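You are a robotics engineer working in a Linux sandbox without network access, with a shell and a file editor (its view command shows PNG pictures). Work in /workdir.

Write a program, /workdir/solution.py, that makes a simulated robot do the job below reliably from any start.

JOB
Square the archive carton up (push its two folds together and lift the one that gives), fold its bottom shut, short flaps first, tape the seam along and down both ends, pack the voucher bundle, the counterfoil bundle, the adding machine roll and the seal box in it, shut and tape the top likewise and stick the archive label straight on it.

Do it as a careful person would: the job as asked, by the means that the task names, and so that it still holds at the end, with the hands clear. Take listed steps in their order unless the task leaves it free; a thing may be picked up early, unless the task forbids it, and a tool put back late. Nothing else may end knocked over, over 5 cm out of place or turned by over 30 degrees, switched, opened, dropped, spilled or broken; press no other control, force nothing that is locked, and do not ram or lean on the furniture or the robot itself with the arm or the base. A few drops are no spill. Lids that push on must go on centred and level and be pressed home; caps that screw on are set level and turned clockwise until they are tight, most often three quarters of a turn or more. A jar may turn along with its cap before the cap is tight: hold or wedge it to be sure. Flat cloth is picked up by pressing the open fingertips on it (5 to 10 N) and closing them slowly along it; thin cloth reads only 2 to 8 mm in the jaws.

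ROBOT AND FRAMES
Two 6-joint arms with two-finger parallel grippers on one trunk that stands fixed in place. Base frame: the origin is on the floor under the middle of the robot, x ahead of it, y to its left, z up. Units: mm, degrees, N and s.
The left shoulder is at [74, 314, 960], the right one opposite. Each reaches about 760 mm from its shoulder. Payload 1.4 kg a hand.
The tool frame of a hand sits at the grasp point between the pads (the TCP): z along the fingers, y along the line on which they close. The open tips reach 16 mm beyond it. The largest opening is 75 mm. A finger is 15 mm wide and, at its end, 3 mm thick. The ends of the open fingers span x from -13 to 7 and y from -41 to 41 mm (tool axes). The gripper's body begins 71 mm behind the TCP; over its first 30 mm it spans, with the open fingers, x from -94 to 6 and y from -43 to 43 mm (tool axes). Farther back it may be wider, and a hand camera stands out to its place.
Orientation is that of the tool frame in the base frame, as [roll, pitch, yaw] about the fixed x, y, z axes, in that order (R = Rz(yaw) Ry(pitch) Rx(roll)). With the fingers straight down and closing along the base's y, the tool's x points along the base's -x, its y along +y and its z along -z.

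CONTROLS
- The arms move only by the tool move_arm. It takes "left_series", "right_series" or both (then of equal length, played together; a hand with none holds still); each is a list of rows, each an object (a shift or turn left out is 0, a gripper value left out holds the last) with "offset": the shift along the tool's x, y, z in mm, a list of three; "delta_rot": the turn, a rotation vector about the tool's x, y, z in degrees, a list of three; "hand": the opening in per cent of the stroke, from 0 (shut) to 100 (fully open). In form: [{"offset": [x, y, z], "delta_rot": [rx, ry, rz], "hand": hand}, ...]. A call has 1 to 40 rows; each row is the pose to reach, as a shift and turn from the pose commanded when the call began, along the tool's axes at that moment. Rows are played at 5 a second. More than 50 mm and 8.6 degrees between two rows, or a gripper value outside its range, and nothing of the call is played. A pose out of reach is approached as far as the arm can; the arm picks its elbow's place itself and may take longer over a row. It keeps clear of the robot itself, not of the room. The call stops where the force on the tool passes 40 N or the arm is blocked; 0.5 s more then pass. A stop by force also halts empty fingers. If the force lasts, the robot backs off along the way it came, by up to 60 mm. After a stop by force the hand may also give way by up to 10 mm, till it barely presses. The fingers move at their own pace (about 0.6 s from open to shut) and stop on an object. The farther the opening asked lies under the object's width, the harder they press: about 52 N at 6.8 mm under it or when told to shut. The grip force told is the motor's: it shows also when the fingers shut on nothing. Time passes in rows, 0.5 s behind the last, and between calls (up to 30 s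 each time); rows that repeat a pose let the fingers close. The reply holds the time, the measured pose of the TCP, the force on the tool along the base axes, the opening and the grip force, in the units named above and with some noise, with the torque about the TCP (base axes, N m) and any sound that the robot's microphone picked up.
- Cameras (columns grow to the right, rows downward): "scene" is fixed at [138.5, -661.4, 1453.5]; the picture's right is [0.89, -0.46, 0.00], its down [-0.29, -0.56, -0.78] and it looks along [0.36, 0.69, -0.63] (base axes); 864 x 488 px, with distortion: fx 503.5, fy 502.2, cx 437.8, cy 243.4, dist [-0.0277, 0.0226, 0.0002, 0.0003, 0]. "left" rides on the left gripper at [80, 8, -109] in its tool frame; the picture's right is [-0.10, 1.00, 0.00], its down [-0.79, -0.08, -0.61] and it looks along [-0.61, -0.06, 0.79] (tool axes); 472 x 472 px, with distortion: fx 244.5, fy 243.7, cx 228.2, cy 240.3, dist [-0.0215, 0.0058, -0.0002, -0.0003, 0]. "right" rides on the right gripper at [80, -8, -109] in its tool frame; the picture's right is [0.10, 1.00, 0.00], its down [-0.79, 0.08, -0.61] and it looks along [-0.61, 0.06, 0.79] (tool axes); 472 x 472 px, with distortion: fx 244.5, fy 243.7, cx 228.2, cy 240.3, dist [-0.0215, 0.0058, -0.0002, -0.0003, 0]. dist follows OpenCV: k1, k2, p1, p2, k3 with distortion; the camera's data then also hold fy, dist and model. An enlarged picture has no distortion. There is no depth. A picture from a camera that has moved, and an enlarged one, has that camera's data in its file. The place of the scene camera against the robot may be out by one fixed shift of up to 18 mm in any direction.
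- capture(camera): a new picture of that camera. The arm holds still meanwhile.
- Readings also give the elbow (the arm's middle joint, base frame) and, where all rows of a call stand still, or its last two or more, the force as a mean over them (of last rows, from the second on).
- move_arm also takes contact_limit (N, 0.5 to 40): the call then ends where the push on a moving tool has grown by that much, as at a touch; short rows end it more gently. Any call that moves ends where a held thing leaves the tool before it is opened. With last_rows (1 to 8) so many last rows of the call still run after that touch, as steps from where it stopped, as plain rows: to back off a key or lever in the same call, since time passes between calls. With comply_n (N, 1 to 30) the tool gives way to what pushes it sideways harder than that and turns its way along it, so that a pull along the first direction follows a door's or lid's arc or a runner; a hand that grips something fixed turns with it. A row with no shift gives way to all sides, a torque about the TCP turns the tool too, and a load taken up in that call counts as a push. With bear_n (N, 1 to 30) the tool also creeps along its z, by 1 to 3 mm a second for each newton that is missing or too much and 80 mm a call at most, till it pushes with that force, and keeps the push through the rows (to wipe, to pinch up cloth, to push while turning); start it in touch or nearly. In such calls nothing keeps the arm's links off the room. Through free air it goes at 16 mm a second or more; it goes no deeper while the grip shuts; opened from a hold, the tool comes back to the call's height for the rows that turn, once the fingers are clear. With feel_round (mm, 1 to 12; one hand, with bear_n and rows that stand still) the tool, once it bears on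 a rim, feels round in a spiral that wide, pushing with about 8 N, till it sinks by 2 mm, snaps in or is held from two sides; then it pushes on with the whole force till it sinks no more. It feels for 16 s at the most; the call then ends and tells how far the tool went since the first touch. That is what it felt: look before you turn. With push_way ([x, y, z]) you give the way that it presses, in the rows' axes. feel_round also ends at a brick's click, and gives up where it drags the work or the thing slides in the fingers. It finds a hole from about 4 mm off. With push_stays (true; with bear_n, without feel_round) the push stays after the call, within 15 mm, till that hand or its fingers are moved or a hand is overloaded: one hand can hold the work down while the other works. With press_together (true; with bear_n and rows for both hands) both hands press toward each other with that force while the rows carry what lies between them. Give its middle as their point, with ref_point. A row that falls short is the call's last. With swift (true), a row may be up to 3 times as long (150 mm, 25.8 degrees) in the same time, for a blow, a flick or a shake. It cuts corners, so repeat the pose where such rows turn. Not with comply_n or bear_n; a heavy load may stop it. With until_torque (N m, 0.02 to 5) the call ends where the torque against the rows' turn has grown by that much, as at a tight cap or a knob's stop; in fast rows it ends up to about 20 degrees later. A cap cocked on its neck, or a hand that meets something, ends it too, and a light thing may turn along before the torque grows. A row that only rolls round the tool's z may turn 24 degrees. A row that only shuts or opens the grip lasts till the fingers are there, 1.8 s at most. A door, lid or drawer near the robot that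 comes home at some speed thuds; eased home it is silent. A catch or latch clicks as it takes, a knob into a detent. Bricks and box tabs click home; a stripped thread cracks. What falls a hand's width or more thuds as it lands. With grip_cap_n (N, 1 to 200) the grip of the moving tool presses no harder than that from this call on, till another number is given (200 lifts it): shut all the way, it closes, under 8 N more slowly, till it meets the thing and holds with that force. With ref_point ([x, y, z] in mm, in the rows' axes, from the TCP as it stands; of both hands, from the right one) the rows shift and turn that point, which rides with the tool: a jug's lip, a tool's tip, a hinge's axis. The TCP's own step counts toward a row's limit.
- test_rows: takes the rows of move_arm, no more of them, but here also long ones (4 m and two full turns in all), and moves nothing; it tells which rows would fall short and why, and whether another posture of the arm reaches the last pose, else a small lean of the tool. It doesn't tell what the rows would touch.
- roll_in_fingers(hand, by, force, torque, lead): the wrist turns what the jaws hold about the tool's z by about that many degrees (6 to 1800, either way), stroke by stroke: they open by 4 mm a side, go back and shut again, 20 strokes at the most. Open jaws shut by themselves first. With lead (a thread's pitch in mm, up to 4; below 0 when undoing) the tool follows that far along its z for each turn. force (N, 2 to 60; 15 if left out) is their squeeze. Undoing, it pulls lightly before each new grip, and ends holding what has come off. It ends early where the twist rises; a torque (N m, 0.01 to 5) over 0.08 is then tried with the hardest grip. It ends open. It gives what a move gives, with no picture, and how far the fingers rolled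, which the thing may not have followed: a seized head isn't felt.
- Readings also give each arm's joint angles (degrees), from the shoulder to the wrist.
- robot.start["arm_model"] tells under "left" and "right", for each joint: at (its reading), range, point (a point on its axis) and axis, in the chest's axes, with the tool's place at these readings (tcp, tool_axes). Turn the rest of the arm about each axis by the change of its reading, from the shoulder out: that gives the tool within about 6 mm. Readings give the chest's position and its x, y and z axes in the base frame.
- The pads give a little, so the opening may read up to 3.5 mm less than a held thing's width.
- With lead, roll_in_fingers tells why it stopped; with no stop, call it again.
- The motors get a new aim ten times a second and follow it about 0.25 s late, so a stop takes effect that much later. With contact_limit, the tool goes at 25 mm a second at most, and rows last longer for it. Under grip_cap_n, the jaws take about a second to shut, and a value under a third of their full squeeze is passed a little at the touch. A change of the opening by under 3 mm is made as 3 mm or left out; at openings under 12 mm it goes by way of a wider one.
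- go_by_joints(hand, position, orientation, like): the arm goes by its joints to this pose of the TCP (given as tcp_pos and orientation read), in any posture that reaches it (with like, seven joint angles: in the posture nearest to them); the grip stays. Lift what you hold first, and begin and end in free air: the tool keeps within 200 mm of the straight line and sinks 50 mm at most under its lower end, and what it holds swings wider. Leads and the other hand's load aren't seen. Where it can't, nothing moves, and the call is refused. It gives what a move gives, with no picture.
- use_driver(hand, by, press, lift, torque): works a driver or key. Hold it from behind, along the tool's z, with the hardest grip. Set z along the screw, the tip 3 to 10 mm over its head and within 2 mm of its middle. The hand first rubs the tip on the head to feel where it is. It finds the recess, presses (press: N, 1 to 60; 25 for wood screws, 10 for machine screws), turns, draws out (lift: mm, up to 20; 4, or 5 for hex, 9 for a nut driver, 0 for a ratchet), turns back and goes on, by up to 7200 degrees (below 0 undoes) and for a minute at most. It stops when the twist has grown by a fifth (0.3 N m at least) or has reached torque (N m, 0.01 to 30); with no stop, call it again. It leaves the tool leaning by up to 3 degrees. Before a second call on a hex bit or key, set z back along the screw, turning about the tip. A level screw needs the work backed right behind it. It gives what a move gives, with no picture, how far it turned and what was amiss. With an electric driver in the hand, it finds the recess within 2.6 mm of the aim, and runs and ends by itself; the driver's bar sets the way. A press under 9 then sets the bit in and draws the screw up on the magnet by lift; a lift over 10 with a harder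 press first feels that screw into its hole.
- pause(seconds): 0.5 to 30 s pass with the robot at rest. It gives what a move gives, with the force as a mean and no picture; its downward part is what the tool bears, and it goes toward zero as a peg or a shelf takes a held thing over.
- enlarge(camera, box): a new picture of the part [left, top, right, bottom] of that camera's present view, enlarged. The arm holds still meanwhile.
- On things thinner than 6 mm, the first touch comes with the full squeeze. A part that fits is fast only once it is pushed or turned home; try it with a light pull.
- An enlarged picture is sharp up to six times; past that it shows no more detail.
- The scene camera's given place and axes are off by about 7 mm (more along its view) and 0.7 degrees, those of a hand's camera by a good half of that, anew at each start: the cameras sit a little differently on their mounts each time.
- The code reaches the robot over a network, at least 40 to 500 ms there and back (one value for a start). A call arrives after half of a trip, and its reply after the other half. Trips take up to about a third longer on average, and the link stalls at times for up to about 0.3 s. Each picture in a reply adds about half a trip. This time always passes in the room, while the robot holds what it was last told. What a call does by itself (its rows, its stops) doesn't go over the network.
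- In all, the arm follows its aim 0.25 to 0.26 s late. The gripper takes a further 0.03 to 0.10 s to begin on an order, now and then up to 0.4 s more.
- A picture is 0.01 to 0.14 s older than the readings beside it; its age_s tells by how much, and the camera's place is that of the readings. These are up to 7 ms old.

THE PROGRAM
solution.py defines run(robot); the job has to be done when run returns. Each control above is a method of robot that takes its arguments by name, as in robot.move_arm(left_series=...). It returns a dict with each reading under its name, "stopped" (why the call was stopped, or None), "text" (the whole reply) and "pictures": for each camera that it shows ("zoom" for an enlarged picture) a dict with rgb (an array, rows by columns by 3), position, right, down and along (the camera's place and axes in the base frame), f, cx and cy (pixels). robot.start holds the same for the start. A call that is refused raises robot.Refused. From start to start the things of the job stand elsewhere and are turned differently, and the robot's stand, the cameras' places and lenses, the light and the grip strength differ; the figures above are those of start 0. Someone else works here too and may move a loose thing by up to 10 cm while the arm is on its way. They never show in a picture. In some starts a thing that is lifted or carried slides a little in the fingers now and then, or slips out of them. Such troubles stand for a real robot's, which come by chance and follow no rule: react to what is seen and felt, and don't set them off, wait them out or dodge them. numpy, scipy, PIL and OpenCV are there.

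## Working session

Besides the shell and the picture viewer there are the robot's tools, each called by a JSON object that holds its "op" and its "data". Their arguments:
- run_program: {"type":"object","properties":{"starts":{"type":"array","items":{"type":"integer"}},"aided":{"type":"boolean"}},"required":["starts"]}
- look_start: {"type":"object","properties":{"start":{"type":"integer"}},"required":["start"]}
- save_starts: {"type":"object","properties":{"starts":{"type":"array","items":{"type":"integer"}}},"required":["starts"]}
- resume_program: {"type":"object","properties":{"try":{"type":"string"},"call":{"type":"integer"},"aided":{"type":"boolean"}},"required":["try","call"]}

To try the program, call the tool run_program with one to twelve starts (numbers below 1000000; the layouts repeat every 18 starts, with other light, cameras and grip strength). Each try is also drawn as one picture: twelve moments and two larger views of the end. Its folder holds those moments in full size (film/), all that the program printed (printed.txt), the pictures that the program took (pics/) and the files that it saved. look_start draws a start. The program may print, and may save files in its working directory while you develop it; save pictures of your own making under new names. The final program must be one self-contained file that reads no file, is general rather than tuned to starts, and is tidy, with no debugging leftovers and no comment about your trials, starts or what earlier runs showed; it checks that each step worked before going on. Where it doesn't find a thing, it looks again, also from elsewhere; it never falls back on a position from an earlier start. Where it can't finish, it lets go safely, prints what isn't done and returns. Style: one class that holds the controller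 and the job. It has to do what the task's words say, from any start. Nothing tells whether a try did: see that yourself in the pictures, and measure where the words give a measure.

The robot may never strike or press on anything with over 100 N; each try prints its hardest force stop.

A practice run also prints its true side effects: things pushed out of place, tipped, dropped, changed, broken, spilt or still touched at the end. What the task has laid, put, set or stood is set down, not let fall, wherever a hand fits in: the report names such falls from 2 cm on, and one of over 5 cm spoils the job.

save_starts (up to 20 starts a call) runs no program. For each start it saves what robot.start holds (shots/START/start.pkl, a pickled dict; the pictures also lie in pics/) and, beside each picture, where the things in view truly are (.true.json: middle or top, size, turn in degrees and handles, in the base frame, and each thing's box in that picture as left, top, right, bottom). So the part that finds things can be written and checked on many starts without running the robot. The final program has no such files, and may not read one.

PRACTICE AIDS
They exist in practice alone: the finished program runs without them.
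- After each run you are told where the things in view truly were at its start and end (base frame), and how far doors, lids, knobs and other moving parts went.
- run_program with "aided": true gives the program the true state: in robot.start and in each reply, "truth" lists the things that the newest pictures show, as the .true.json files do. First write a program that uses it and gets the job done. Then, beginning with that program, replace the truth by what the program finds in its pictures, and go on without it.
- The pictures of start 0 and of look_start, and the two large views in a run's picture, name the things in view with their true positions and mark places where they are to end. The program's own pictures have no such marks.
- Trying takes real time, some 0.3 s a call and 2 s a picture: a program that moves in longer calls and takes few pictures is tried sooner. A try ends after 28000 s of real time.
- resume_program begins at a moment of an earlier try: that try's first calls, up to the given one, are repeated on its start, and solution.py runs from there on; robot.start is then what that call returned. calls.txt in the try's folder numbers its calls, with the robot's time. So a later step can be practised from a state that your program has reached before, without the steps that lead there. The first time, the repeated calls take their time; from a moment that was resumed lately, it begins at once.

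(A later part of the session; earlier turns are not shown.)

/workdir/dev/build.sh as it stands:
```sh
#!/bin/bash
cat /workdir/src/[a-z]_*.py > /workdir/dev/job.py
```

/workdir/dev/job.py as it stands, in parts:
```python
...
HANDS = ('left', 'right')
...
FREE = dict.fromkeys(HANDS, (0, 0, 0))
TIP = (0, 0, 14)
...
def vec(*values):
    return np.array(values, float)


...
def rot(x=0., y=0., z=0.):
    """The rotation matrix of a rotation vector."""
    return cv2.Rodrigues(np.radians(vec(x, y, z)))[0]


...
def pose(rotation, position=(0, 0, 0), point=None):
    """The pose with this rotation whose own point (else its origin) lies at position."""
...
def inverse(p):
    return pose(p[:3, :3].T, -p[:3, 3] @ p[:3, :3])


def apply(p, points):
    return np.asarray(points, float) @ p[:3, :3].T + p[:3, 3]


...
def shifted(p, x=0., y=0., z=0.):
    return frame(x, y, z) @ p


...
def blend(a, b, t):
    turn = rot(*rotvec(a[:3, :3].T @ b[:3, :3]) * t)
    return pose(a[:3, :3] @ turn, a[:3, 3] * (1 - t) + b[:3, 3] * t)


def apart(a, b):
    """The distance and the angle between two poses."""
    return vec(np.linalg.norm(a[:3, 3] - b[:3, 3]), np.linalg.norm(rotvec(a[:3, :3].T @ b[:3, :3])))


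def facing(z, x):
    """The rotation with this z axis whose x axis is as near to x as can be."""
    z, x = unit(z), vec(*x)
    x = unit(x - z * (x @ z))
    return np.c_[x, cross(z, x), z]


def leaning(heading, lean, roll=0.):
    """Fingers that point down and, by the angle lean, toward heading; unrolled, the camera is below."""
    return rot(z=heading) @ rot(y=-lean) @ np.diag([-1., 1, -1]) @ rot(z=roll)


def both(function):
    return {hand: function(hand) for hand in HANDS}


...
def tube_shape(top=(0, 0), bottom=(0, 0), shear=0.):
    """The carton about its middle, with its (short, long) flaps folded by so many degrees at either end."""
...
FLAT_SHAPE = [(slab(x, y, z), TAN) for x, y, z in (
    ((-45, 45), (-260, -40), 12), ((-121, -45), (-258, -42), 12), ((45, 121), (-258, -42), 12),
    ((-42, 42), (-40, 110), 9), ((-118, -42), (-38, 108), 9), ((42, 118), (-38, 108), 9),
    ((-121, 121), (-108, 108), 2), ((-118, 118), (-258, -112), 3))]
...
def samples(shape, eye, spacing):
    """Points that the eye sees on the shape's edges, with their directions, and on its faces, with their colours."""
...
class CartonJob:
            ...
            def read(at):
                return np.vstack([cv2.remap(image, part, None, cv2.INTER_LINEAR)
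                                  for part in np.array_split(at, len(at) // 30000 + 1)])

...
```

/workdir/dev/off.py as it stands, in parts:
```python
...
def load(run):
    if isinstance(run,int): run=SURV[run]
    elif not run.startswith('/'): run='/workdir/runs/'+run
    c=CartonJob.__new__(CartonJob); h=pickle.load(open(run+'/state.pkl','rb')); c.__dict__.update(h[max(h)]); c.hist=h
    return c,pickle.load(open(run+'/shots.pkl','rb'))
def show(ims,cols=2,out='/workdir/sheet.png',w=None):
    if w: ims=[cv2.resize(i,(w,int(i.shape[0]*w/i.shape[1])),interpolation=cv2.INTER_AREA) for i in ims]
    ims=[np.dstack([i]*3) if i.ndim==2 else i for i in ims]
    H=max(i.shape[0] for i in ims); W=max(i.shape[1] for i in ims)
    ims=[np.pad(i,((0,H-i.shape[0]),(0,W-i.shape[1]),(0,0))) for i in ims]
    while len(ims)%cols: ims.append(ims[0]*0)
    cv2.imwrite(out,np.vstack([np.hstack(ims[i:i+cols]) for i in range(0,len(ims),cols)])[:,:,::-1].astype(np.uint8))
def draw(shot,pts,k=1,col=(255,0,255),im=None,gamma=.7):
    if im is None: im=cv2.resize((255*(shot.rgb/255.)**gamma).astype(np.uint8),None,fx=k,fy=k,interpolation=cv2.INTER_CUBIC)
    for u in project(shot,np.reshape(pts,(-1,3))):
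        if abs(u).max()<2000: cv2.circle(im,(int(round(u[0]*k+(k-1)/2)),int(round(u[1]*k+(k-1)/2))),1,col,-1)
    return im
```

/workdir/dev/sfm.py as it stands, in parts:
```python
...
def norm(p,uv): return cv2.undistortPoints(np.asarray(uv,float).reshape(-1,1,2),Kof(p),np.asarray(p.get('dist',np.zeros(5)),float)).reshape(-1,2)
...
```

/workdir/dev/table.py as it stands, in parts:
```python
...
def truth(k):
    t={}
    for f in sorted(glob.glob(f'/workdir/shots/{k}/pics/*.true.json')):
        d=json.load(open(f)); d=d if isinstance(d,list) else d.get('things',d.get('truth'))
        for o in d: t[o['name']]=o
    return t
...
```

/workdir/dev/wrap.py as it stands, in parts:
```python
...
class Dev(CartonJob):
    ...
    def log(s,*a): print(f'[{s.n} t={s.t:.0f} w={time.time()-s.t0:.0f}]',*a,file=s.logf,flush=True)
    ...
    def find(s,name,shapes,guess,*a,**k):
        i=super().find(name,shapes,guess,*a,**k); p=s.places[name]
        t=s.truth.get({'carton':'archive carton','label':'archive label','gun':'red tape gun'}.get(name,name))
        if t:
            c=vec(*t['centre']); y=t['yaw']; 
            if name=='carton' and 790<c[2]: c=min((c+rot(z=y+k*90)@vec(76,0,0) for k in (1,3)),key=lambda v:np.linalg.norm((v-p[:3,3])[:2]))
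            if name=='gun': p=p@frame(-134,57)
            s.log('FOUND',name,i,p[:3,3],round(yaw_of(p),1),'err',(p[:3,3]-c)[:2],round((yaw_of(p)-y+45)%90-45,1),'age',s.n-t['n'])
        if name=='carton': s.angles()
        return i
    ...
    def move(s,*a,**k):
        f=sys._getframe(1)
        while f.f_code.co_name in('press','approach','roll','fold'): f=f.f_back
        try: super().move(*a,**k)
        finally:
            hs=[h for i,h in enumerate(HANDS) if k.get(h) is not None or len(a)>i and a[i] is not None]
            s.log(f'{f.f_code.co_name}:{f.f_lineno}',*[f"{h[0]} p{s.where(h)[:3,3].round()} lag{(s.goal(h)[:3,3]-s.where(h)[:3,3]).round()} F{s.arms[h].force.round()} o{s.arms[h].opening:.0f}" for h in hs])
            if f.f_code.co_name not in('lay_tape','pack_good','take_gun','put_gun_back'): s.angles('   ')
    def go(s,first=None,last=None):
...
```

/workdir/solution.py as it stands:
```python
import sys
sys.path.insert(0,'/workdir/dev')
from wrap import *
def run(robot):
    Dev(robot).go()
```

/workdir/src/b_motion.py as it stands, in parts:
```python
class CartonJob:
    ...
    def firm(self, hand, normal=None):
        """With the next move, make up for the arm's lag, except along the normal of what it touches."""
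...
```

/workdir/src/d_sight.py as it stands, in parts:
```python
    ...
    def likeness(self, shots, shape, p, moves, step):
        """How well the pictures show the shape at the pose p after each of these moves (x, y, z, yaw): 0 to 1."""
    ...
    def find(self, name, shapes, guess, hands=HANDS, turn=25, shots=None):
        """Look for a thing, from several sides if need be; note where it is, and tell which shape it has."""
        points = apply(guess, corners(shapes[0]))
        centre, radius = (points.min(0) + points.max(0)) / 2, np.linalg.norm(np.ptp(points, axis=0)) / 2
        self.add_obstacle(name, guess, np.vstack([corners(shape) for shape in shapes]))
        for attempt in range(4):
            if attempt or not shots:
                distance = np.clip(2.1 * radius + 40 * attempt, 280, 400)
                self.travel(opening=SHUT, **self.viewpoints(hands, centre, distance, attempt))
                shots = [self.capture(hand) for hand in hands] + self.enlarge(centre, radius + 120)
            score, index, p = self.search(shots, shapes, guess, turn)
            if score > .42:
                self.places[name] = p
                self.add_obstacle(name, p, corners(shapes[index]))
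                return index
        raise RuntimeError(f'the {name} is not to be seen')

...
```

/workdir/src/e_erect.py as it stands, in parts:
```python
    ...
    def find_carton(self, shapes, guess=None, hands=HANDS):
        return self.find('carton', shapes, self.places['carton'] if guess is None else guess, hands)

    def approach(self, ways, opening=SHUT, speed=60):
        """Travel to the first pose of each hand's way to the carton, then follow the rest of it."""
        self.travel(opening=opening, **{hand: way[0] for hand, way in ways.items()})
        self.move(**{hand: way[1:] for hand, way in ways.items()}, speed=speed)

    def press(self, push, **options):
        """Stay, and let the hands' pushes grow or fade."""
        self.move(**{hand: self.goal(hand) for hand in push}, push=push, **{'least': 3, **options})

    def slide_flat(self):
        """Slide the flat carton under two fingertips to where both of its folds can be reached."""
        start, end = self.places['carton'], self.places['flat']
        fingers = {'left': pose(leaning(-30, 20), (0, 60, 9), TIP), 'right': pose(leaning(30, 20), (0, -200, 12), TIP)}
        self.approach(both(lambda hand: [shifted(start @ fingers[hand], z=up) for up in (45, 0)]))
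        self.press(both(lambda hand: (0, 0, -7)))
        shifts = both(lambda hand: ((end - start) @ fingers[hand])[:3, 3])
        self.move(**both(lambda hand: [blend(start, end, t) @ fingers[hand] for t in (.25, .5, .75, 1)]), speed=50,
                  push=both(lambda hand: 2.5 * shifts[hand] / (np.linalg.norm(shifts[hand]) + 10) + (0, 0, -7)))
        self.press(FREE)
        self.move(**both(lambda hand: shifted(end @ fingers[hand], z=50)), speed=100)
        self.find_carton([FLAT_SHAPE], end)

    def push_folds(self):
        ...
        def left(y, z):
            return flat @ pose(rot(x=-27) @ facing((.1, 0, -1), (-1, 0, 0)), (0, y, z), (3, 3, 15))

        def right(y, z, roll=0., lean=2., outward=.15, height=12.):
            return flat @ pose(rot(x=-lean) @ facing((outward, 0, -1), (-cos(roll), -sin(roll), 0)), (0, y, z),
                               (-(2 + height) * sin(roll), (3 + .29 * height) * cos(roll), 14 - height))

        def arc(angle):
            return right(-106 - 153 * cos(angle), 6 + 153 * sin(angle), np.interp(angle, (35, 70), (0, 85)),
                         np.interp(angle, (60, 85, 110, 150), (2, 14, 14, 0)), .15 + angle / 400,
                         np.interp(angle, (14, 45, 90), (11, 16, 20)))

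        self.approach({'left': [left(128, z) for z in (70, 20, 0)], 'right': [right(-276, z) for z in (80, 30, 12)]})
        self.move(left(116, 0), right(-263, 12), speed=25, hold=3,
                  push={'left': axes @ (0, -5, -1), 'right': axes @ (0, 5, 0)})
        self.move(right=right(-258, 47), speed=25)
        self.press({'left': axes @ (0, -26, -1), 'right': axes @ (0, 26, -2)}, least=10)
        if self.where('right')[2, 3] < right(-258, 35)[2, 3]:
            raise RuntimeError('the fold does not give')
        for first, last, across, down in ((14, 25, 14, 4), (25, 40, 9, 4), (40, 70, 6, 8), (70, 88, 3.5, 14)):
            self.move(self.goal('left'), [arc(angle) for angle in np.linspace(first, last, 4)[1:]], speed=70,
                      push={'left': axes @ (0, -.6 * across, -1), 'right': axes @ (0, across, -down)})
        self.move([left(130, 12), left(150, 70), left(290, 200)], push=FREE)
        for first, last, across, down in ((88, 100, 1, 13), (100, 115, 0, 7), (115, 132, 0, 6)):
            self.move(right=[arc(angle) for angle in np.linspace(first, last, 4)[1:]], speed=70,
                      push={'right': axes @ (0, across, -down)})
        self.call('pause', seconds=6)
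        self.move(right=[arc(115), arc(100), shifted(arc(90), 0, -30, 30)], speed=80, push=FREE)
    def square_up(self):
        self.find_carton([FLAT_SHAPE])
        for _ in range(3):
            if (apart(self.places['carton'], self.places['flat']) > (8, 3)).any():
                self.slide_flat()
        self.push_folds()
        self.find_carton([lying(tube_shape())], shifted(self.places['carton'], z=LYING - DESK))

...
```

View /workdir/runs/075_start16/film.png

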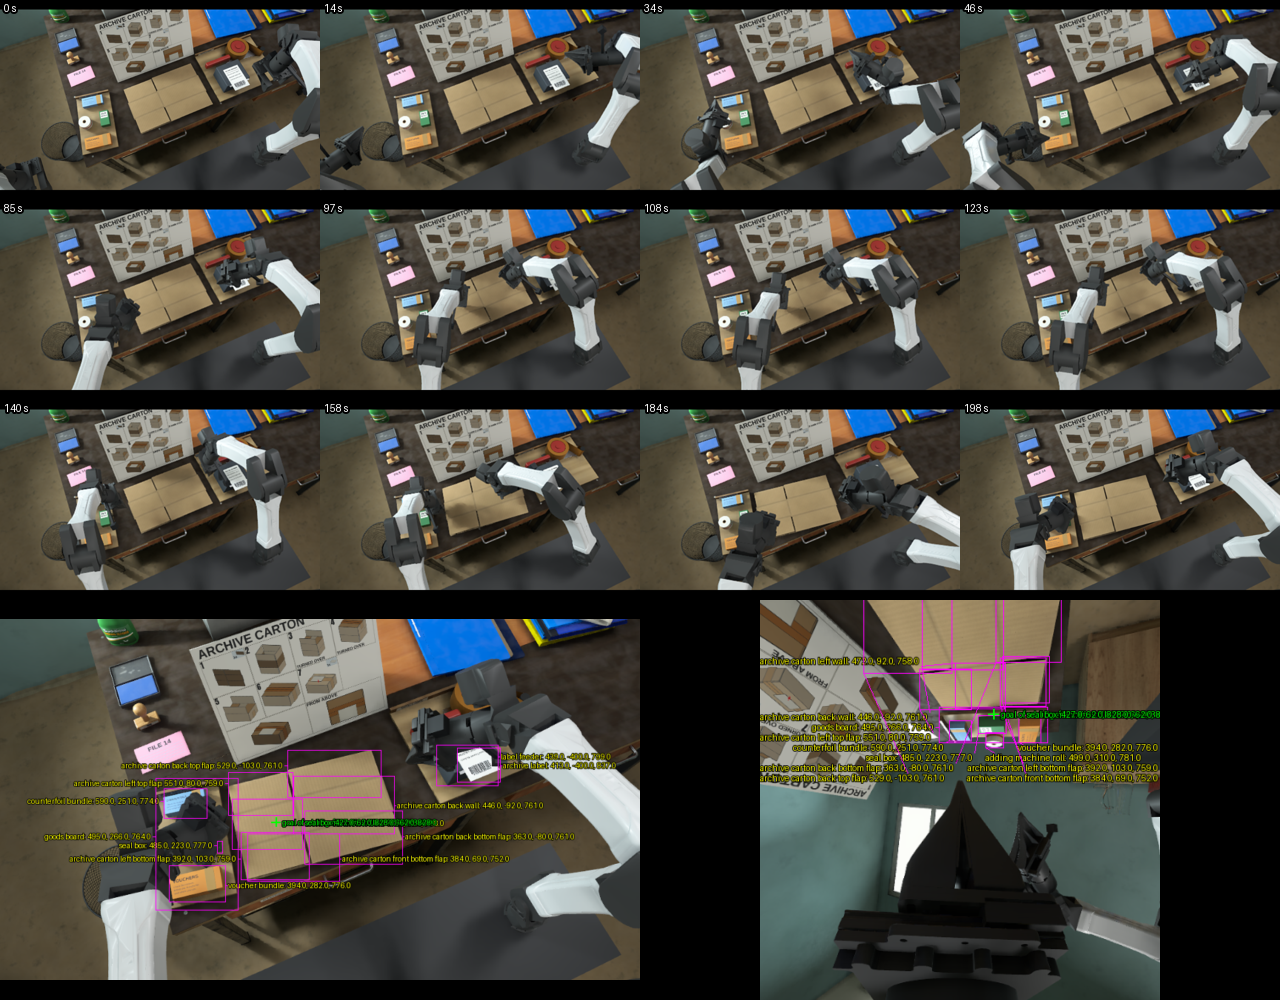

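```bash
cd /workdir; for r in 014 020 021; do echo == $r; cut -c1-200 runs/${r}_start16/log.txt | head -32; done; cat runs/021_start16/solution.py | head -40; grep "carton \[" runs/075_start16/log.txt | sed -n 18,30p | cut -c1-150;  grep "carton \[" runs/075_start1/log.txt | sed -n 18,30p | cut -c1-150
```

```text
== 014
[5 t=9]  l p [480.9 109.2 766.4] lag [ 0.6  2.8 -1.7] 1.4 F [-0.7  4.5  0.9] op 0.0 q [14 50 88 24 63 16]
[5 t=9]  r p [ 480.9 -268.2  768.9] lag [-0.4 -6.4 -2.5] 2.1 F [-1.3 -4.4  1.7] op 0.0 q [  5  41  97  34 105  74]
[5 t=9]  carton [480.0, -5.0, 752.0] -90.0 0 5 backB=0 backT=0 backW=178 frontT=0 leftB=0 leftT=0 leftW=2 rightB=0
[7 t=13] 12 l p [481.3 107.2 766.2] lag [ 0.2  4.8 -1.5] 1.0 F [-0.9 11.1 -0.3] op 0.0 q [14 50 88 24 63 17]
[7 t=13] 12 r p [ 478.9 -262.5  798.9] lag [ 1.5 -9.6  1.6] 2.1 F [  1.9 -10.6   0.7] op 0.0 q [  6  38  94  41 107  75]
[7 t=13]  carton [479.0, -4.0, 760.0] -90.0 4 7 backB=0 backT=0 backW=178 frontT=0 leftB=0 leftT=0 leftW=2 rightB=0
[8 t=15] 16 l p [481.2 105.7 766.6] lag [ 0.2  6.3 -1.9] 1.4 F [ 1.7 14.4  0.5] op 0.0 q [14 50 88 24 63 16]
[8 t=15] 16 r p [ 478.4 -261.4  799.6] lag [  2.1 -10.7   0.9] 2.5 F [ -0.1 -13.7   1.1] op 0.0 q [  6  38  94  41 107  75]
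[8 t=15]  carton [479.0, -4.0, 761.0] -90.0 5 8 backB=0 backT=0 backW=178 frontT=0 leftB=0 leftT=0 leftW=2 rightB=0
[9 t=16] 20 l p [480.7 104.2 766.8] lag [ 0.8  7.9 -2.1] 1.6 F [-0.3 18.  -0.4] op 0.0 q [15 50 88 24 63 16]
[9 t=16] 20 r p [ 478.9 -258.3  800.4] lag [  1.6 -13.8   0.1] 2.8 F [ -0.6 -17.5   2.3] op 0.0 q [  7  38  94  41 107  75]
[9 t=16]  carton [479.0, -5.0, 752.0] -90.0 0 9 backB=0 backT=0 backW=166 frontT=0 leftB=0 leftT=0 leftW=13 rightB=0
[10 t=18] 25 l p [480.7 106.4 766.4] lag [ 0.7  5.6 -1.8] 1.3 F [ 0.3 12.  -0.1] op 0.0 q [14 50 88 24 63 16]
[10 t=18] 25 r p [ 477.5 -254.6  818.8] lag [ 2.3 -4.1  6.7] 1.0 F [ -0.8 -11.1   2.4] op 0.0 q [  7  34  96  41 107  76]
[10 t=18]  carton [478.0, -5.0, 752.0] -90.0 0 10 backB=0 backT=0 backW=158 frontT=0 leftB=0 leftT=0 leftW=21 rightB=0
[11 t=20] 40 l p [480.4 108.  765.7] lag [ 1.   4.  -1.1] 0.8 F [-0.8  7.8  1.5] op 0.0 q [14 50 89 24 63 16]
[11 t=20] 40 r p [ 477.7 -239.6  850.8] lag [1.6 0.8 5. ] 1.0 F [ 1.4 -7.7  2.3] op 0.0 q [  8  30  96  44 105  77]
[11 t=20]  carton [478.0, -5.0, 752.0] -90.0 0 11 backB=0 backT=0 backW=145 frontB=0 frontT=0 leftB=0 leftT=0 leftW=35 rightB=0
[12 t=22] 60 l p [480.4 110.1 765.3] lag [ 1.1  1.9 -0.6] 0.5 F [-1.3  3.9  0.8] op 0.0 q [14 50 88 24 64 16]
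[12 t=22] 60 r p [ 478.6 -208.1  885.6] lag [0.2 8.6 0.3] 2.0 F [ 2.7 -4.7  3.1] op 0.0 q [ 12  27  93  48 104  82]
[12 t=22]  carton [479.0, -6.0, 752.0] -90.0 0 12 backB=0 backT=0 backW=126 frontB=0 frontT=0 leftB=0 leftT=0 leftW=53 rightB=0
[13 t=25] 90 l p [480.4 110.9 765.1] lag [ 1.1  1.1 -0.4] 0.3 F [0.4 1.4 1.9] op 0.0 q [14 50 88 24 64 16]
[13 t=25] 90 r p [ 481.9 -119.5  916.2] lag [ -3.9  -4.8 -15.6] 2.4 F [-1.3 -1.   3.2] op 0.0 q [ 22  26  88  48 102  92]
[13 t=25]  carton [480.0, -6.0, 753.0] -89.0 1 13 backB=0 backT=0 backW=88 frontB=0 frontT=0 leftB=0 leftT=0 leftW=91 rightB=0
[15 t=27] 80 r p [ 482.4 -154.4  912.4] lag [ -4.2   3.9 -12.2] 1.8 F [ 1.7 -0.6  5.4] op 0.0 q [ 18  25  90  49 103  89]
[15 t=27] back carton [480.0, -6.0, 752.0] -89.0 0 15 backB=0 backT=0 backW=102 frontB=0? frontT=0? leftB=0 leftT=0 leftW=77 rightB=0 rightT=0 rightW=77
[16 t=28] 70 r p [ 483.  -180.6  903.4] lag [-4.5  4.8 -8.1] 1.8 F [-2.2 -1.3  2.5] op 0.0 q [ 15  26  91  49 104  86]
[16 t=28] back carton [480.0, -6.0, 752.0] -89.0 0 16 backB=0 backT=0 backW=113 frontB=0? frontT=0? leftB=0 leftT=0 leftW=66 rightB=0 rightT=0 rightW=66
[17 t=30] 60 r p [ 481.5 -203.8  890.4] lag [-2.7  4.3 -4.5] 1.7 F [-2.6 -3.   0.7] op 0.0 q [ 12  26  93  48 104  83]
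[17 t=30] back carton [480.0, -6.0, 752.0] -90.0 0 17 backB=0 backT=0 backW=123 frontB=0? frontT=0? leftB=0 leftT=0 leftW=56 rightB=0 rightT=0 rightW=56
[18 t=31] 50 r p [ 481.4 -223.2  876.1] lag [-2.3  2.4 -3.5] 1.1 F [-0.9  0.5  0.6] op 0.0 q [ 10  28  94  47 104  80]
[18 t=31] back carton [480.0, -5.0, 752.0] -90.0 0 18 backB=0 backT=0 backW=133 frontB=0? frontT=0? leftB=0 leftT=0 leftW=47 rightB=0 rightT=0 rightW=47
== 020
[4 t=8]  l p [480.5 107.3 765.5] lag [ 1.   4.7 -0.8] 1.5 F [-1.2  3.7  0.2] op 0.0 q [14 50 89 24 63 16]
[4 t=8]  r p [ 479.3 -269.6  765.3] lag [ 0.3 -8.8 -1.1] 2.4 F [-0.6 -3.7 -0.1] op 0.0 q [ 4 47 88 37 92  7]
[6 t=14]  l p [480.   99.5 767.8] lag [ 1.5 12.6 -3.1] 2.3 F [ 3.1 22.7 -1. ] op 0.0 q [15 50 88 23 62 17]
[6 t=14]  r p [ 478.1 -257.5  801.3] lag [  1.6 -16.9  -2.1] 3.6 F [ -0.4 -22.7   3.1] op 0.0 q [ 6 43 86 44 91  8]
[6 t=14]  carton [479.0, -8.0, 752.0] -90.0 0 6 backB=0 backT=0 backW=164 frontB=0 leftB=0 leftT=0 leftW=15 rightB=0
[7 t=15] 25 r p [ 478.5 -253.4  816.7] lag [ 1.2 -7.9  5.4] 2.4 F [  2.6 -12.5   3.1] op 0.0 q [ 7 39 89 41 92 10]
[7 t=15]  carton [479.0, -5.0, 752.0] -90.0 0 7 backB=0 backT=0 backW=158 frontB=0 frontT=0 leftB=0 leftT=0 leftW=22 rightB=0
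[8 t=17] 40 r p [ 478.7 -237.2  848.7] lag [-0.3 -3.9  4.3] 0.9 F [-0.3 -7.5  3.1] op 0.0 q [11 35 88 44 95  1]
[8 t=17]  carton [479.0, -4.0, 752.0] -90.0 0 8 backB=0 backT=0 backW=144 frontB=0 frontT=0 leftB=0 leftT=0 leftW=36 rightB=0
[9 t=19] 55 r p [ 482.3 -216.2  876.8] lag [-6.5 -1.9  0.8] 1.6 F [-1.6 -6.4  3.6] op 0.0 q [ 17  31  90  44  98 -29]
[9 t=19]  carton [479.0, -4.0, 752.0] -90.0 0 9 backB=0 backT=0 backW=129 frontB=0 frontT=0 leftB=0 leftT=0 leftW=50 rightB=0
[10 t=21] 70 r p [ 487.7 -183.8  899.2] lag [-7.3 -5.1 -1.3] 2.0 F [-0.6 -5.9  7.4] op 0.0 q [ 26  29  89  46 104 -59]
[10 t=21]  carton [479.0, -5.0, 752.0] -90.0 0 10 backB=0 backT=0 backW=114 frontB=0 frontT=0 leftB=0 leftT=0 leftW=66 rightB=0
[11 t=23] 88 r p [ 486.7 -143.3  910.6] lag [-5.6 -0.6 -2.1] 2.2 F [-1.2 -5.5 13.7] op 0.0 q [ 33  35  80  53 114 -53]
[11 t=23]  carton [479.0, -5.0, 753.0] -90.0 1 11 backB=0 backT=0 backW=98 frontB=0 frontT=0 leftB=0 leftT=0 leftW=81 rightB=0
[13 t=26]  l p [470.2 192.6 912. ] lag [1.2 2.4 2.7] 0.2 F [-4.   0.5 -0.6] op 0.0 q [ 4 33 82 54 62  5]
[13 t=26]  r p [ 486.8 -143.   910.6] lag [-5.7 -0.9 -2.1] 2.2 F [-0.2 -4.3 14.5] op 0.0 q [ 33  35  80  53 114 -53]
[13 t=26]  carton [479.0, -5.0, 752.0] -90.0 0 13 backB=0 backT=0 backW=98 frontB=0? frontT=0 leftB=0 leftT=0 leftW=81 rightB=0
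[15 t=29] 100 r p [ 486.8 -107.2  911.2] lag [-5.5 -4.9 -5. ] 2.4 F [-2.6 -0.4 13.8] op 0.0 q [ 37  39  74  55 115 -50]
[15 t=29]  carton [479.0, -4.0, 752.0] -90.0 0 15 backB=0 backT=0 backW=84 frontB=0 frontT=0 leftB=0 leftT=0? leftW=95 rightB=0
[16 t=30] 115 r p [481.6 -62.9 883.1] lag [ -0.1 -11.1  10.5] 2.6 F [1.  0.2 2.8] op 0.0 q [ 41  45  69  54 113 -46]
[16 t=30]  carton [477.0, -4.0, 752.0] -90.0 0 16 backB=0 backT=0 backW=59 frontB=0 frontT=0 leftB=0 leftT=0 leftW=120 rightB=0
[17 t=32] 130 r p [474.3 -40.6 856.9] lag [ 7.4  0.5 13.2] 2.7 F [2.6 1.2 1.2] op 0.0 q [ 43  47  70  50 111 -44]
[17 t=32]  carton [476.0, -1.0, 752.0] -91.0 0 17 backB=0 backT=0 backW=46 frontB=0 frontT=0 leftB=0 leftT=0? leftW=133 rightB=0
[18 t=34] 148 r p [490.1  -9.3 849.3] lag [ -8.1   1.  -17.7] 2.7 F [-0.1 -0.1 10. ] op 0.0 q [ 44  48  72  38 112 -41]
[18 t=34]  carton [493.0, 26.0, 752.0] -88.0 0 18 backB=0 backT=0 backW=45 frontB=0 frontT=0 leftB=0 leftT=0? leftW=135 rightB=0
[20 t=39] free carton [493.0, 27.0, 752.0] -88.0 0 20 backB=0 backT=0 backW=94 frontB=0? frontT=0? leftB=0 leftT=0? leftW=85 rightB=0 rightT=0 rightW=85
[21 t=39] END
== 021
[15 t=31] 132 r p [472.2 -42.3 848.8] lag [ 9.6  6.2 17.5] 3.7 F [-1.3 -1.   4.1] op 0.0 q [ 43  48  70  50 111 -43]
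[15 t=31]  carton [477.0, 1.0, 752.0] -91.0 0 15 backB=0 backT=0 backW=45 frontB=0 frontT=0 leftB=0 leftT=0? leftW=135 rightB=0
[17 t=41] free carton [477.0, 1.0, 752.0] -91.0 0 17 backB=0 backT=0 backW=89 frontB=0 frontT=0 leftB=0 leftT=0? leftW=91 rightB=0
[20 t=50]  l p [483.3 144.8 855.8] lag [-10.2  -1.7 -26.2] 6.8 F [-4.4  1.6  8.8] op 74.5 q [  1  47 135 -81  44  88]
[20 t=50]  r p [ 471.9 -155.5  831.7] lag [ 1.2  0.4 -2.2] 0.2 F [-1.5 -1.3  1.9] op 74.8 q [ -1  48 133 -68  42  93]
[21 t=52]  l p [481.4 122.1 855.9] lag [ -8.3  -1.  -26.3] 7.9 F [-0.7  7.8  6.2] op 74.5 q [  5  48 135 -83  46  89]
[21 t=52]  r p [ 467.7 -130.3  832.3] lag [ 5.4 -2.8 -2.7] 1.9 F [-0.7 -6.9  0.9] op 74.8 q [  3  50 133 -71  44  96]
[21 t=52]  carton [480.0, -1.0, 752.0] -90.0 0 21 backB=0 backT=0 backW=90 frontB=0 frontT=0? leftB=0 leftT=0 leftW=89 rightB=0
[23 t=57]  l p [444.   36.7 928.8] lag [ -2.4  20.4 -34.9] 8.5 F [-3.7  0.6  5. ] op 74.8 q [ 15  39  90  50  34 106]
[23 t=57]  r p [ 445.9 -183.3  921. ] lag [ -4.4 -13.7 -27.2] 5.3 F [-3.3 -2.7  3.9] op 74.5 q [-5 47 79 83 41 84]
[23 t=57]  carton [438.0, -21.0, 753.0] -90.0 2 23 backB=0 backT=0 backW=105 frontB=0? frontT=0? leftB=0 leftT=0 leftW=74 rightB=1 rightT=0 rightW=74
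[25 t=59]  l p [450.2  34.7 925.3] lag [ -8.6  22.4 -51.5] 11.6 F [-1.1  3.   8.4] op 74.8 q [ 15  40  90  47  32 106]
[25 t=59]  r p [ 452.2 -186.7  917.6] lag [-10.7 -10.4 -43.8] 7.8 F [-3.6 -6.6 10.1] op 74.1 q [-6 48 79 82 38 84]
[25 t=59]  carton [439.0, -21.0, 755.0] -90.0 4 25 backB=0 backT=0 backW=106 frontB=0? frontT=0? leftB=0 leftT=0 leftW=73 rightB=1 rightT=0 rightW=73
[26 t=61]  carton [439.0, -21.0, 756.0] -90.0 5 26 backB=0 backT=0 backW=97 frontB=0? frontT=0? leftB=0 leftT=0 leftW=82 rightB=1 rightT=0 rightW=82
[28 t=63]  carton [438.0, -21.0, 752.0] -90.0 0 28 backB=0 backT=0 backW=88 frontB=0? frontT=0? leftB=0 leftT=0 leftW=91 rightB=1 rightT=0? rightW=91
[28 t=63] END
import sys
sys.path.insert(0,'/workdir/dev')
from steps import *
def run(robot):
    c=Ctl(robot)
    try:
        c.scenecam(); square(c)
        C=V(477,-6,828)
        c.move(right=shift(c.goal['right'],(-20,-60,30)))
        c.go(**both(lambda h:clamp(h,C+V(0,0,110),60,45)),hand={'left':100,'right':100})
        c.move(**both(lambda h:clamp(h,C,68,22))); c.status()
        F=7; push=both(lambda h:(0,-SG[h]*F,0))
        c.move(**both(lambda h:clamp(h,C,68,0)),speed=30,push=push,hold=2); c.status(); c.angles()
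        c.zoom(C,330,'clamp')
        D=V(440,-70,0)
        c.move(**both(lambda h:[clamp(h,C+V(0,0,30),68),clamp(h,(450,-30,895),55),clamp(h,D+V(0,0,915),23),clamp(h,D+V(0,0,905),-5),clamp(h,D+V(0,0,890),-22)]),speed=100,spin=30); c.status(); c.angles()
        c.zoom(C,330,'rolled')
        c.move(**both(lambda h:clamp(h,D+V(0,0,870),-22)),speed=40); c.status(); c.angles()
        c.move(**both(lambda h:clamp(h,D+V(0,0,870),-22,25)),speed=40,push=False); c.angles()
        c.move(**both(lambda h:clamp(h,D+V(0,0,950),10,90)))
        c.zoom(C,330,'stands'); c.angles()
    finally: c.close()
[59 t=129 w=181]     carton [480.0, -10.0, 752.0] -89.0 0 41 backB=0 backT=0 backW=178 frontB=0 frontT=0 leftB=0 leftT=0 leftW=2 rightB=0? rightT=0 ri
[60 t=130 w=183]     carton [480.0, -10.0, 752.0] -89.0 0 41 backB=0 backT=0 backW=178 frontB=0 frontT=0 leftB=0 leftT=0 leftW=2 rightB=0? rightT=0 ri
[64 t=133 w=189]  carton [480.0, -10.0, 752.0] -89.0 0 41 backB=0 backT=0 backW=178 frontB=0 frontT=0? leftB=0 leftT=0 leftW=2 rightB=0? rightT=0 righ
[66 t=142 w=194]     carton [480.0, -10.0, 752.0] -89.0 0 41 backB=0 backT=0? backW=178 frontB=0 frontT=0 leftB=0 leftT=0 leftW=2 rightB=0? rightT=0 r
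[67 t=144 w=196]     carton [480.0, -10.0, 752.0] -89.0 0 41 backB=0 backT=0 backW=178 frontB=0 frontT=0 leftB=0 leftT=0 leftW=2 rightB=0? rightT=0 ri
[68 t=147 w=199]     carton [480.0, -10.0, 752.0] -89.0 0 41 backB=0 backT=0 backW=178 frontB=0 frontT=0 leftB=0 leftT=0 leftW=2 rightB=0? rightT=0 ri
[69 t=150 w=203]     carton [480.0, -10.0, 752.0] -89.0 0 41 backB=0 backT=0 backW=178 frontB=0 frontT=0 leftB=0 leftT=0 leftW=2 rightB=0? rightT=0 ri
[70 t=151 w=205]     carton [480.0, -10.0, 752.0] -89.0 0 41 backB=0 backT=0 backW=177 frontB=0 frontT=0 leftB=0 leftT=0 leftW=2 rightB=0? rightT=0 ri
[71 t=153 w=208]     carton [480.0, -10.0, 752.0] -89.0 0 41 backB=0 backT=0 backW=177 frontB=0 frontT=0 leftB=0 leftT=0 leftW=2 rightB=0? rightT=0 ri
[72 t=156 w=212]     carton [480.0, -10.0, 752.0] -89.0 0 41 backB=0 backT=0 backW=177 frontB=0 frontT=0 leftB=0 leftT=0 leftW=2 rightB=0? rightT=0 ri
[73 t=158 w=216]     carton [480.0, -10.0, 752.0] -89.0 0 41 backB=0 backT=0 backW=177 frontB=0 frontT=0 leftB=0 leftT=0 leftW=2 rightB=0? rightT=0 ri
[74 t=160 w=219]     carton [480.0, -10.0, 752.0] -89.0 0 41 backB=0 backT=0 backW=178 frontB=0 frontT=0 leftB=0? leftT=0 leftW=2 rightB=0? rightT=0 r
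[75 t=162 w=220]     carton [480.0, -10.0, 752.0] -89.0 0 41 backB=0 backT=0 backW=178 frontB=0 frontT=0 leftB=0? leftT=0 leftW=2 rightB=0? rightT=0 r
[59 t=112 w=173]     carton [476.0, -57.0, 752.0] -87.0 0 41 backB=0 backT=0 backW=178 frontB=0 frontT=0? leftB=0 leftT=0 leftW=2 rightB=0 rightT=0 ri
[60 t=113 w=174]     carton [476.0, -57.0, 752.0] -87.0 0 41 backB=0 backT=0 backW=178 frontB=0? frontT=0 leftB=0 leftT=0 leftW=2 rightB=0 rightT=0 ri
[64 t=115 w=180]  carton [476.0, -57.0, 752.0] -87.0 0 41 backB=0 backT=0? backW=178 frontB=0 frontT=0? leftB=0 leftT=0 leftW=2 rightB=0 rightT=0? rig
[66 t=122 w=184]     carton [476.0, -57.0, 752.0] -87.0 0 41 backB=0? backT=0 backW=178 frontB=0? frontT=0? leftB=0 leftT=0 leftW=2 rightB=0 rightT=0 
[67 t=124 w=186]     carton [476.0, -57.0, 752.0] -87.0 0 41 backB=0? backT=0 backW=178 frontB=0? frontT=0? leftB=0 leftT=0 leftW=2 rightB=0 rightT=0 
[68 t=126 w=189]     carton [476.0, -57.0, 752.0] -87.0 0 41 backB=0? backT=0 backW=178 frontB=0? frontT=0? leftB=0 leftT=0 leftW=2 rightB=0 rightT=0 
[69 t=129 w=191]     carton [476.0, -57.0, 752.0] -87.0 0 41 backB=0 backT=0 backW=178 frontB=0 frontT=0? leftB=0 leftT=0 leftW=2 rightB=0 rightT=0 ri
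[70 t=130 w=192]     carton [476.0, -57.0, 752.0] -87.0 0 41 backB=0 backT=0 backW=178 frontB=0 frontT=0? leftB=0 leftT=0 leftW=2 rightB=0 rightT=0 ri
[71 t=132 w=193]     carton [476.0, -57.0, 752.0] -87.0 0 41 backB=0 backT=0? backW=178 frontB=0 frontT=0 leftB=0 leftT=0 leftW=2 rightB=0 rightT=0 ri
[72 t=135 w=196]     carton [476.0, -57.0, 752.0] -87.0 0 41 backB=0 backT=0 backW=178 frontB=0 frontT=0 leftB=0 leftT=0 leftW=2 rightB=0 rightT=0? ri
[73 t=137 w=198]     carton [476.0, -57.0, 752.0] -87.0 0 41 backB=0 backT=0? backW=178 frontB=0 frontT=0 leftB=0 leftT=0 leftW=2 rightB=0 rightT=0? r
[74 t=139 w=200]     carton [476.0, -57.0, 752.0] -87.0 0 41 backB=0 backT=0 backW=178 frontB=0 frontT=0 leftB=0 leftT=0? leftW=2 rightB=0 rightT=0 ri
[75 t=140 w=201]     carton [476.0, -57.0, 752.0] -87.0 0 41 backB=0 backT=0 backW=178 frontB=0 frontT=0 leftB=0 leftT=0? leftW=2 rightB=0 rightT=0 ri
```

```bash
cd /workdir; python3 - <<'E'
p='src/e_erect.py'; s=open(p).read()
old=s[s.index("        fingers = {'left': pose(leaning(-30, 20)"):s.index("        self.find_carton([FLAT_SHAPE], end)")]
new='''        fingers = {'left': pose(leaning(-30, 20), (0, 60, 11), TIP), 'right': pose(leaning(30, 20), (0, -200, 14), TIP)}
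        self.approach(both(lambda hand: [shifted(start @ fingers[hand], z=up) for up in (45, 0)]))
        self.press(both(lambda hand: (0, 0, -5)))
        shifts = both(lambda hand: ((end - start) @ fingers[hand])[:3, 3])
        self.move(**both(lambda hand: [blend(start, end, t) @ fingers[hand] for t in (.25, .5, .75, 1)]), speed=50,
                  push=both(lambda hand: 2 * shifts[hand] / (np.linalg.norm(shifts[hand]) + 5) + (0, 0, -5)))
        for _ in range(2):
            for hand in HANDS:
                self.firm(hand, vec(0, 0, 1))
            self.press(both(lambda hand: self.arms[hand].push))
        self.press(FREE)
        self.move(**both(lambda hand: shifted(end @ fingers[hand], z=50)), speed=100)
'''
s=s.replace(old,new)
s=s.replace("rot(x=-27) @ facing((.1, 0, -1)","rot(x=-29) @ facing((.1, 0, -1)")
old=s[s.index("        self.approach({'left': [left(128, z)"):s.index("        for first, last, across, down in ((14, 25")]
new='''        self.approach({'left': [left(126, z) for z in (70, 20, -2)], 'right': [right(-274, z) for z in (80, 30, 11)]})
        self.press({'left': (0, 0, -3), 'right': (0, 0, -1)})
        self.move(left(108, -2), right(-256, 11), speed=25, hold=2)
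        self.move(left(111, -2), right(-259, 11), least=3, push={'left': axes @ (0, -5, -3), 'right': axes @ (0, 5, 0)})
        self.move(right=right(-256, 50), speed=25)
        for force in (14, 20, 26):
            self.press({'left': axes @ (0, -force, -5), 'right': axes @ (0, force, -2)}, least=4)
'''
s=s.replace(old,new)
s=s.replace("apart(self.places['carton'], self.places['flat']) > (8, 3)).any():","abs(self.places['carton'] - self.places['flat'])[:2, [0, 3]] > ((1, 18), (.07, 7))).any():")
open(p,'w').write(s)
p='dev/wrap.py'; s=open(p).read()
s=s.replace('''        t=s.truth.get({'carton':'archive carton','label':'archive label','gun':'red tape gun'}.get(name,name))
        if t:
            c=vec(*t['centre']); y=t['yaw']; 
''','''        t=s.truth.get({'carton':'archive carton','label':'archive label','gun':'red tape gun'}.get(name,name))
        if t:
            c=vec(*t['centre']); y=t['yaw']
            if shapes[0] is FLAT_SHAPE and 'back wall' in s.truth:
                b=s.truth['back wall']; t=dict(t,n=b['n']); c=vec(*b['centre'])+p[:3,1]*150
''')
open(p,'w').write(s)
E
bash dev/build.sh; cat > dev/res.sh <<'E'
#!/bin/bash
# res.sh run call first last
cat > /workdir/solution.py <<F
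import sys
sys.path.insert(0,'/workdir/dev')
from wrap import *
def run(robot):
    Dev(robot,('$1',$2)).go('$3',${4:+'$4'})
F
bash /workdir/dev/build.sh
E
cat > dev/lg.sh <<'E'
#!/bin/bash
# compact log: lg.sh run [pattern-from]
sed -E 's/ w=[0-9]+\]/]/; s/\.([] ])/\1/g; s/  +/ /g; s/\[ /[/g; s/ (front|back|left|right)[BT]=-?0\??//g' /workdir/runs/$1/log.txt | awk -v p="$2" 'p==""||$0~p{f=1} f' | cut -c1-${W:-170}
E
bash dev/res.sh 075_start16 30 square_up stand_tube; cat solution.py; python3 -c "
import pickle;c=pickle.load(open('/workdir/runs/075_start16/shots.pkl','rb'));print(c[-1].truth['back wall'])"
```

```text
import sys
sys.path.insert(0,'/workdir/dev')
from wrap import *
def run(robot):
    Dev(robot,('075_start16',30)).go('square_up','stand_tube')
{'name': 'archive carton back wall', 'centre': [446.0, -92.0, 761.0], 'moves': 'turns', 'axis': [-0.99, 0.14, 0.0], 'pivot': [430.0, -201.0, 759.0], 'now': 178.0, 'shut_open': [90.0, 0.0], 'n': 95}
```

{"op": "resume_program", "data": {"try": "075_start16", "call": 30, "aided": true}}

```text
start 16: the program ran to its end; ended at 155 s after 47 calls; force stops 0; side effects: none; picture: runs/076_start16/film.png
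truly, at the start (base frame, mm): archive carton middle [480.0, -10.0, 752.0], turned -90.0 degrees; voucher bundle middle [394.0, 282.0, 776.0], turned -99.0 degrees; archive carton inside top [440.0, -10.0, 828.0], turned -90.0 degrees; counterfoil bundle middle [590.0, 251.0, 774.0], turned -99.0 degrees; adding machine roll middle [499.0, 310.0, 781.0], turned -99.0 degrees; seal box middle [485.0, 223.0, 777.0], turned -99.0 degrees; archive label middle [413.0, -400.0, 837.0], turned -90.0 degrees; label feeder middle [439.0, -400.0, 799.0], turned -90.0 degrees; tape board middle [495.0, -470.0, 764.0], turned -90.0 degrees; red tape gun middle [559.0, -472.0, 791.0], turned -90.0 degrees; archive carton right bottom flap middle [400.0, -195.0, 754.0], turned to -0.0 degrees (shut 90.0, open 0.0); archive carton back bottom flap middle [396.0, -160.0, 761.0], turned to 0.0 degrees (shut 90.0, open 0.0); goods board middle [495.0, 266.0, 764.0], turned -99.0 degrees; archive carton back wall middle [480.0, -160.0, 761.0], turned to 178.0 degrees (shut 90.0, open 0.0)
truly, at the end (base frame, mm): archive carton middle [367.0, -29.0, 871.0], turned -90.0 degrees; voucher bundle middle [394.0, 282.0, 776.0], turned -99.0 degrees; archive carton inside top [444.0, -29.0, 911.0], turned -90.0 degrees; counterfoil bundle middle [590.0, 251.0, 774.0], turned -99.0 degrees; adding machine roll middle [499.0, 310.0, 781.0], turned -99.0 degrees; seal box middle [485.0, 223.0, 777.0], turned -99.0 degrees; archive label middle [413.0, -400.0, 837.0], turned -90.0 degrees; label feeder middle [439.0, -400.0, 799.0], turned -90.0 degrees; archive carton right bottom flap middle [444.0, -142.0, 951.0], turned to -0.0 degrees (shut 90.0, open 0.0); tape board middle [495.0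, -470.0, 764.0], turned -90.0 degrees; archive carton right wall middle [444.0, -142.0, 871.0], turned to 89.5 degrees (shut 90.0, open 0.0); goods board middle [495.0, 266.0, 764.0], turned -99.0 degrees; red tape gun middle [559.0, -472.0, 791.0], turned -90.0 degrees; archive carton right top flap middle [444.0, -142.0, 792.0], turned to -0.0 degrees (shut 90.0, open 0.0); archive carton left bottom flap middle [444.0, 82.0, 951.0], turned to -0.0 degrees (shut 90.0, open 0.0); archive carton left wall middle [444.0, 82.0, 871.0], turned to 89.5 degrees (shut 90.0, open 0.0)
truly, parts that move: archive carton right bottom flap turns from 90 (shut) to 0 (open) degrees: -0 at the start, -0 to -0 on the way, -0 at the end; archive carton back bottom flap turns from 90 (shut) to 0 (open) degrees: 0 at the start, -7.3 to 5.6 on the way, 1.1 at the end; archive carton back wall turns from 90 (shut) to 0 (open) degrees: 178 at the start, 45 to 178 on the way, 90.5 at the end; archive carton left bottom flap turns from 90 (shut) to 0 (open) degrees: 0 at the start, 0 to 0 on the way, -0 at the end; archive carton front bottom flap turns from 90 (shut) to 0 (open) degrees: 0 at the start, 0 to 0.2 on the way, 0.2 at the end; archive carton left wall turns from 90 (shut) to 0 (open) degrees: 2 at the start, 2 to 135 on the way, 89.5 at the end; archive carton back top flap turns from 90 (shut) to 0 (open) degrees: 0 at the start, 0 to 0 on the way, -0 at the end; archive carton left top flap turns from 90 (shut) to 0 (open) degrees: 0 at the start, 0 to 0 on the way, -0 at the end
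```

```bash
cd /workdir; bash dev/lg.sh 076_start16; N=$(grep "MARK END" runs/076_start16/log.txt | sed -E 's/\[([0-9]+) .*/\1/'); echo $N; bash dev/res.sh 076_start16 $N fold_bottom; tail -3 runs/076_start16/calls.txt
```

```text
[30 t=52] MARK square_up
[34 t=55] score 0.64 0 from guess [1.9 0.6]
[34 t=55] FOUND carton 0 [469.6 -10.3 750 ] -0.1 err [-10.7 -0.3] -0.1 age 0
[34 t=55] carton [480.0, -10.0, 752.0] -90.0 0 34 backW=178 leftW=2 rightW=2?
[36 t=64] push_folds:977 l p[473 120 766] lag[-1 1 -3] F[-0 -1 2] o0 r p[471 -291 766] lag[-2 -0 -3] F[-2 0 1] o0
[36 t=64] carton [480.0, -10.0, 752.0] -90.0 0 36 backW=178 leftW=2 rightW=2?
[37 t=65] push_folds:978 l p[472 120 765] lag[-1 1 -2] F[0 1 4] o0 r p[470 -291 766] lag[-1 1 -3] F[-3 -1 2] o0
[37 t=65] carton [480.0, -10.0, 752.0] -90.0 0 37 backW=178 leftW=2 rightW=2?
[38 t=67] push_folds:979 l p[472 116 766] lag[-1 -13 -3] F[-1 5 6] o0 r p[469 -275 766] lag[-0 3 -3] F[-1 -0 1] o0
[38 t=67] carton [480.0, -10.0, 752.0] -90.0 0 38 backW=178 leftW=2 rightW=2?
[39 t=69] push_folds:980 l p[471 104 766] lag[1 1 -3] F[-0 4 2] o0 r p[469 -272 766] lag[-1 -3 -3] F[-2 -3 1] o0
[39 t=69] carton [480.0, -12.0, 752.0] -90.0 0 39 backW=178 leftW=2 rightW=2?
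[40 t=71] push_folds:981 r p[467 -271 799] lag[2 -2 3] F[-2 -3 -0] o0
[40 t=71] carton [479.0, -11.0, 761.0] -90.0 5 40 backW=178 leftW=2 rightW=2?
[41 t=73] push_folds:983 l p[470 101 766] lag[1 5 -3] F[-0 13 5] o0 r p[466 -267 800] lag[2 -6 2] F[-1 -13 0] o0
[41 t=73] carton [479.0, -11.0, 762.0] -90.0 5 41 backW=178 leftW=2 rightW=2?
[42 t=75] push_folds:983 l p[470 98 767] lag[1 7 -4] F[-2 19 5] o0 r p[466 -263 800] lag[3 -10 2] F[0 -19 4] o0
[42 t=75] carton [479.0, -11.0, 752.0] -91.0 0 42 backW=164 leftW=15 rightW=2?
[43 t=76] push_folds:983 l p[471 96 768] lag[1 9 -5] F[-0 22 4] o0 r p[466 -259 810] lag[2 -14 -8] F[2 -22 6] o0
[43 t=76] carton [479.0, -11.0, 752.0] -91.0 0 43 backW=161 leftW=18 rightW=2?
[44 t=78] push_folds:985 l p[471 104 767] lag[0 1 -4] F[2 8 3] o0 r p[465 -257 817] lag[4 -4 6] F[1 -12 2] o0
[44 t=78] carton [478.0, -9.0, 752.0] -91.0 0 44 backW=158 leftW=21 rightW=2?
[45 t=80] push_folds:985 l p[471 107 766] lag[0 -1 -3] F[1 5 2] o0 r p[466 -240 850] lag[2 -1 3] F[2 -8 3] o0
[45 t=80] carton [479.0, -8.0, 752.0] -91.0 0 45 backW=143 leftW=36 rightW=2?
[46 t=84] push_folds:985 l p[471 108 766] lag[0 -2 -3] F[0 4 2] o0 r p[478 -185 902] lag[-8 -4 -4] F[-1 -6 8] o0
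[46 t=84] carton [479.0, -9.0, 752.0] -91.0 0 46 backW=112 leftW=67 rightW=2?
[47 t=86] push_folds:985 l p[471 108 766] lag[0 -3 -3] F[-1 3 3] o0 r p[478 -133 913] lag[-7 -11 -4] F[-2 -3 14] o0
[47 t=86] carton [479.0, -9.0, 753.0] -91.0 1 47 backW=91 leftW=88 rightW=2?
[48 t=88] push_folds:987 l p[472 283 966] lag[-0 1 -1] F[-2 -1 -1] o0
[48 t=88] carton [479.0, -9.0, 752.0] -91.0 0 48 backW=92 leftW=87 rightW=2?
[49 t=90] push_folds:989 r p[479 -91 906] lag[-8 -21 0] F[0 2 12] o0
[49 t=90] carton [479.0, -9.0, 752.0] -91.0 0 49 backW=74 leftW=105 rightW=2?
[50 t=91] push_folds:989 r p[461 -75 869] lag[10 1 24] F[3 1 1] o0
[50 t=91] carton [475.0, -4.0, 752.0] -92.0 0 50 backW=56 leftW=124 rightW=2?
[51 t=93] push_folds:989 r p[461 -41 849] lag[11 4 18] F[2 0 2] o0
[51 t=93] carton [475.0, 6.0, 752.0] -92.0 0 51 backW=45 leftW=135 rightW=2?
[53 t=103] push_folds:992 r p[473 -168 937] lag[-2 -1 2] F[3 2 -0] o0
[53 t=103] carton [475.0, 6.0, 752.0] -92.0 0 53 backW=88 leftW=91 rightW=2?
[57 t=106] score 0.52 0 from guess [19.5 2.5]
[57 t=106] FOUND carton 0 [468.9 9.2 827 ] -2.6 err [-6.1 3.2] -0.6 age 0
[57 t=106] carton [475.0, 6.0, 752.0] -92.0 0 57 backW=88 leftW=91 rightW=91
[57 t=106] MARK stand_tube
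[59 t=117] upend:1026 r p[362 -26 909] lag[-0 0 -2] F[-2 -1 1] o34
[59 t=117] carton [475.0, 6.0, 752.0] -92.0 0 59 backW=88 leftW=91 rightW=91
[61 t=122] upend:1029 r p[426 -72 1032] lag[3 2 4] F[-4 -2 -3] o3
[61 t=122] carton [322.0, -31.0, 876.0] -90.0 69 61 backW=90 leftW=89 rightW=89
[62 t=127] upend:1030 r p[512 -71 976] lag[3 1 -2] F[0 -1 -1] o3
[62 t=127] carton [367.0, -29.0, 871.0] -90.0 89 62 backB=5 backW=90 leftW=89 rightW=89
[64 t=130] upend:1032 r p[511 -96 1014] lag[0 1 3] F[3 2 3] o22
[64 t=130] carton [367.0, -29.0, 871.0] -90.0 90 64 backB=1 backW=90 leftW=89 rightW=89
[68 t=133] score 0.39 0 from guess [3.4 0.5]
[72 t=139] score 0.40 0 from guess [3.1 0.5]
[76 t=146] score 0.45 0 from guess [1.1 0.7]
[76 t=146] FOUND carton 0 [439.2 -30.8 871.3] -0.7 err [-3.8 -1.8] -0.7 age 0
[76 t=146] carton [367.0, -29.0, 871.0] -90.0 90 76 backB=1 backW=90 frontT=1? leftW=89 rightW=89
[77 t=155] MARK END
77
75 146.6 s capture
76 147.2 s enlarge
77 155.0 s move_arm
```

```bash
cd /workdir; sed -i 's/if score > .42:/if score > .3:/' src/d_sight.py; bash dev/build.sh; cat > /tmp/v.py <<'E'
import sys; sys.path.insert(0,'/workdir/dev')
from off import *
c,shots=load('076_start16'); p=c.places['carton']; ims=[]
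for s in shots[-9:]:
    e,sp=samples(tube_shape(),apply(inverse(p),s.pose[:3,3]),12)
    im=draw(s,apply(p,e[:,:3])); im=draw(s,apply(p,sp[:,:3]),im=im,col=(0,255,0)); im[s.free==0]//=3
    ims.append(cv2.resize(im,(472,472)) if s.camera=='scene' else im); print(s.camera,s.rgb.shape,c.likeness([s],tube_shape(),p,np.zeros((1,4)),1))
show(ims,3)
E
python3 /tmp/v.py
```

```text
left (472, 472, 3) [0.4]
right (472, 472, 3) [0.3]
scene (486, 864, 3) [0.4]
left (472, 472, 3) [0.4]
right (472, 472, 3) [0.3]
scene (486, 864, 3) [0.4]
left (472, 472, 3) [0.5]
right (472, 472, 3) [0.3]
scene (486, 864, 3) [0.4]
```

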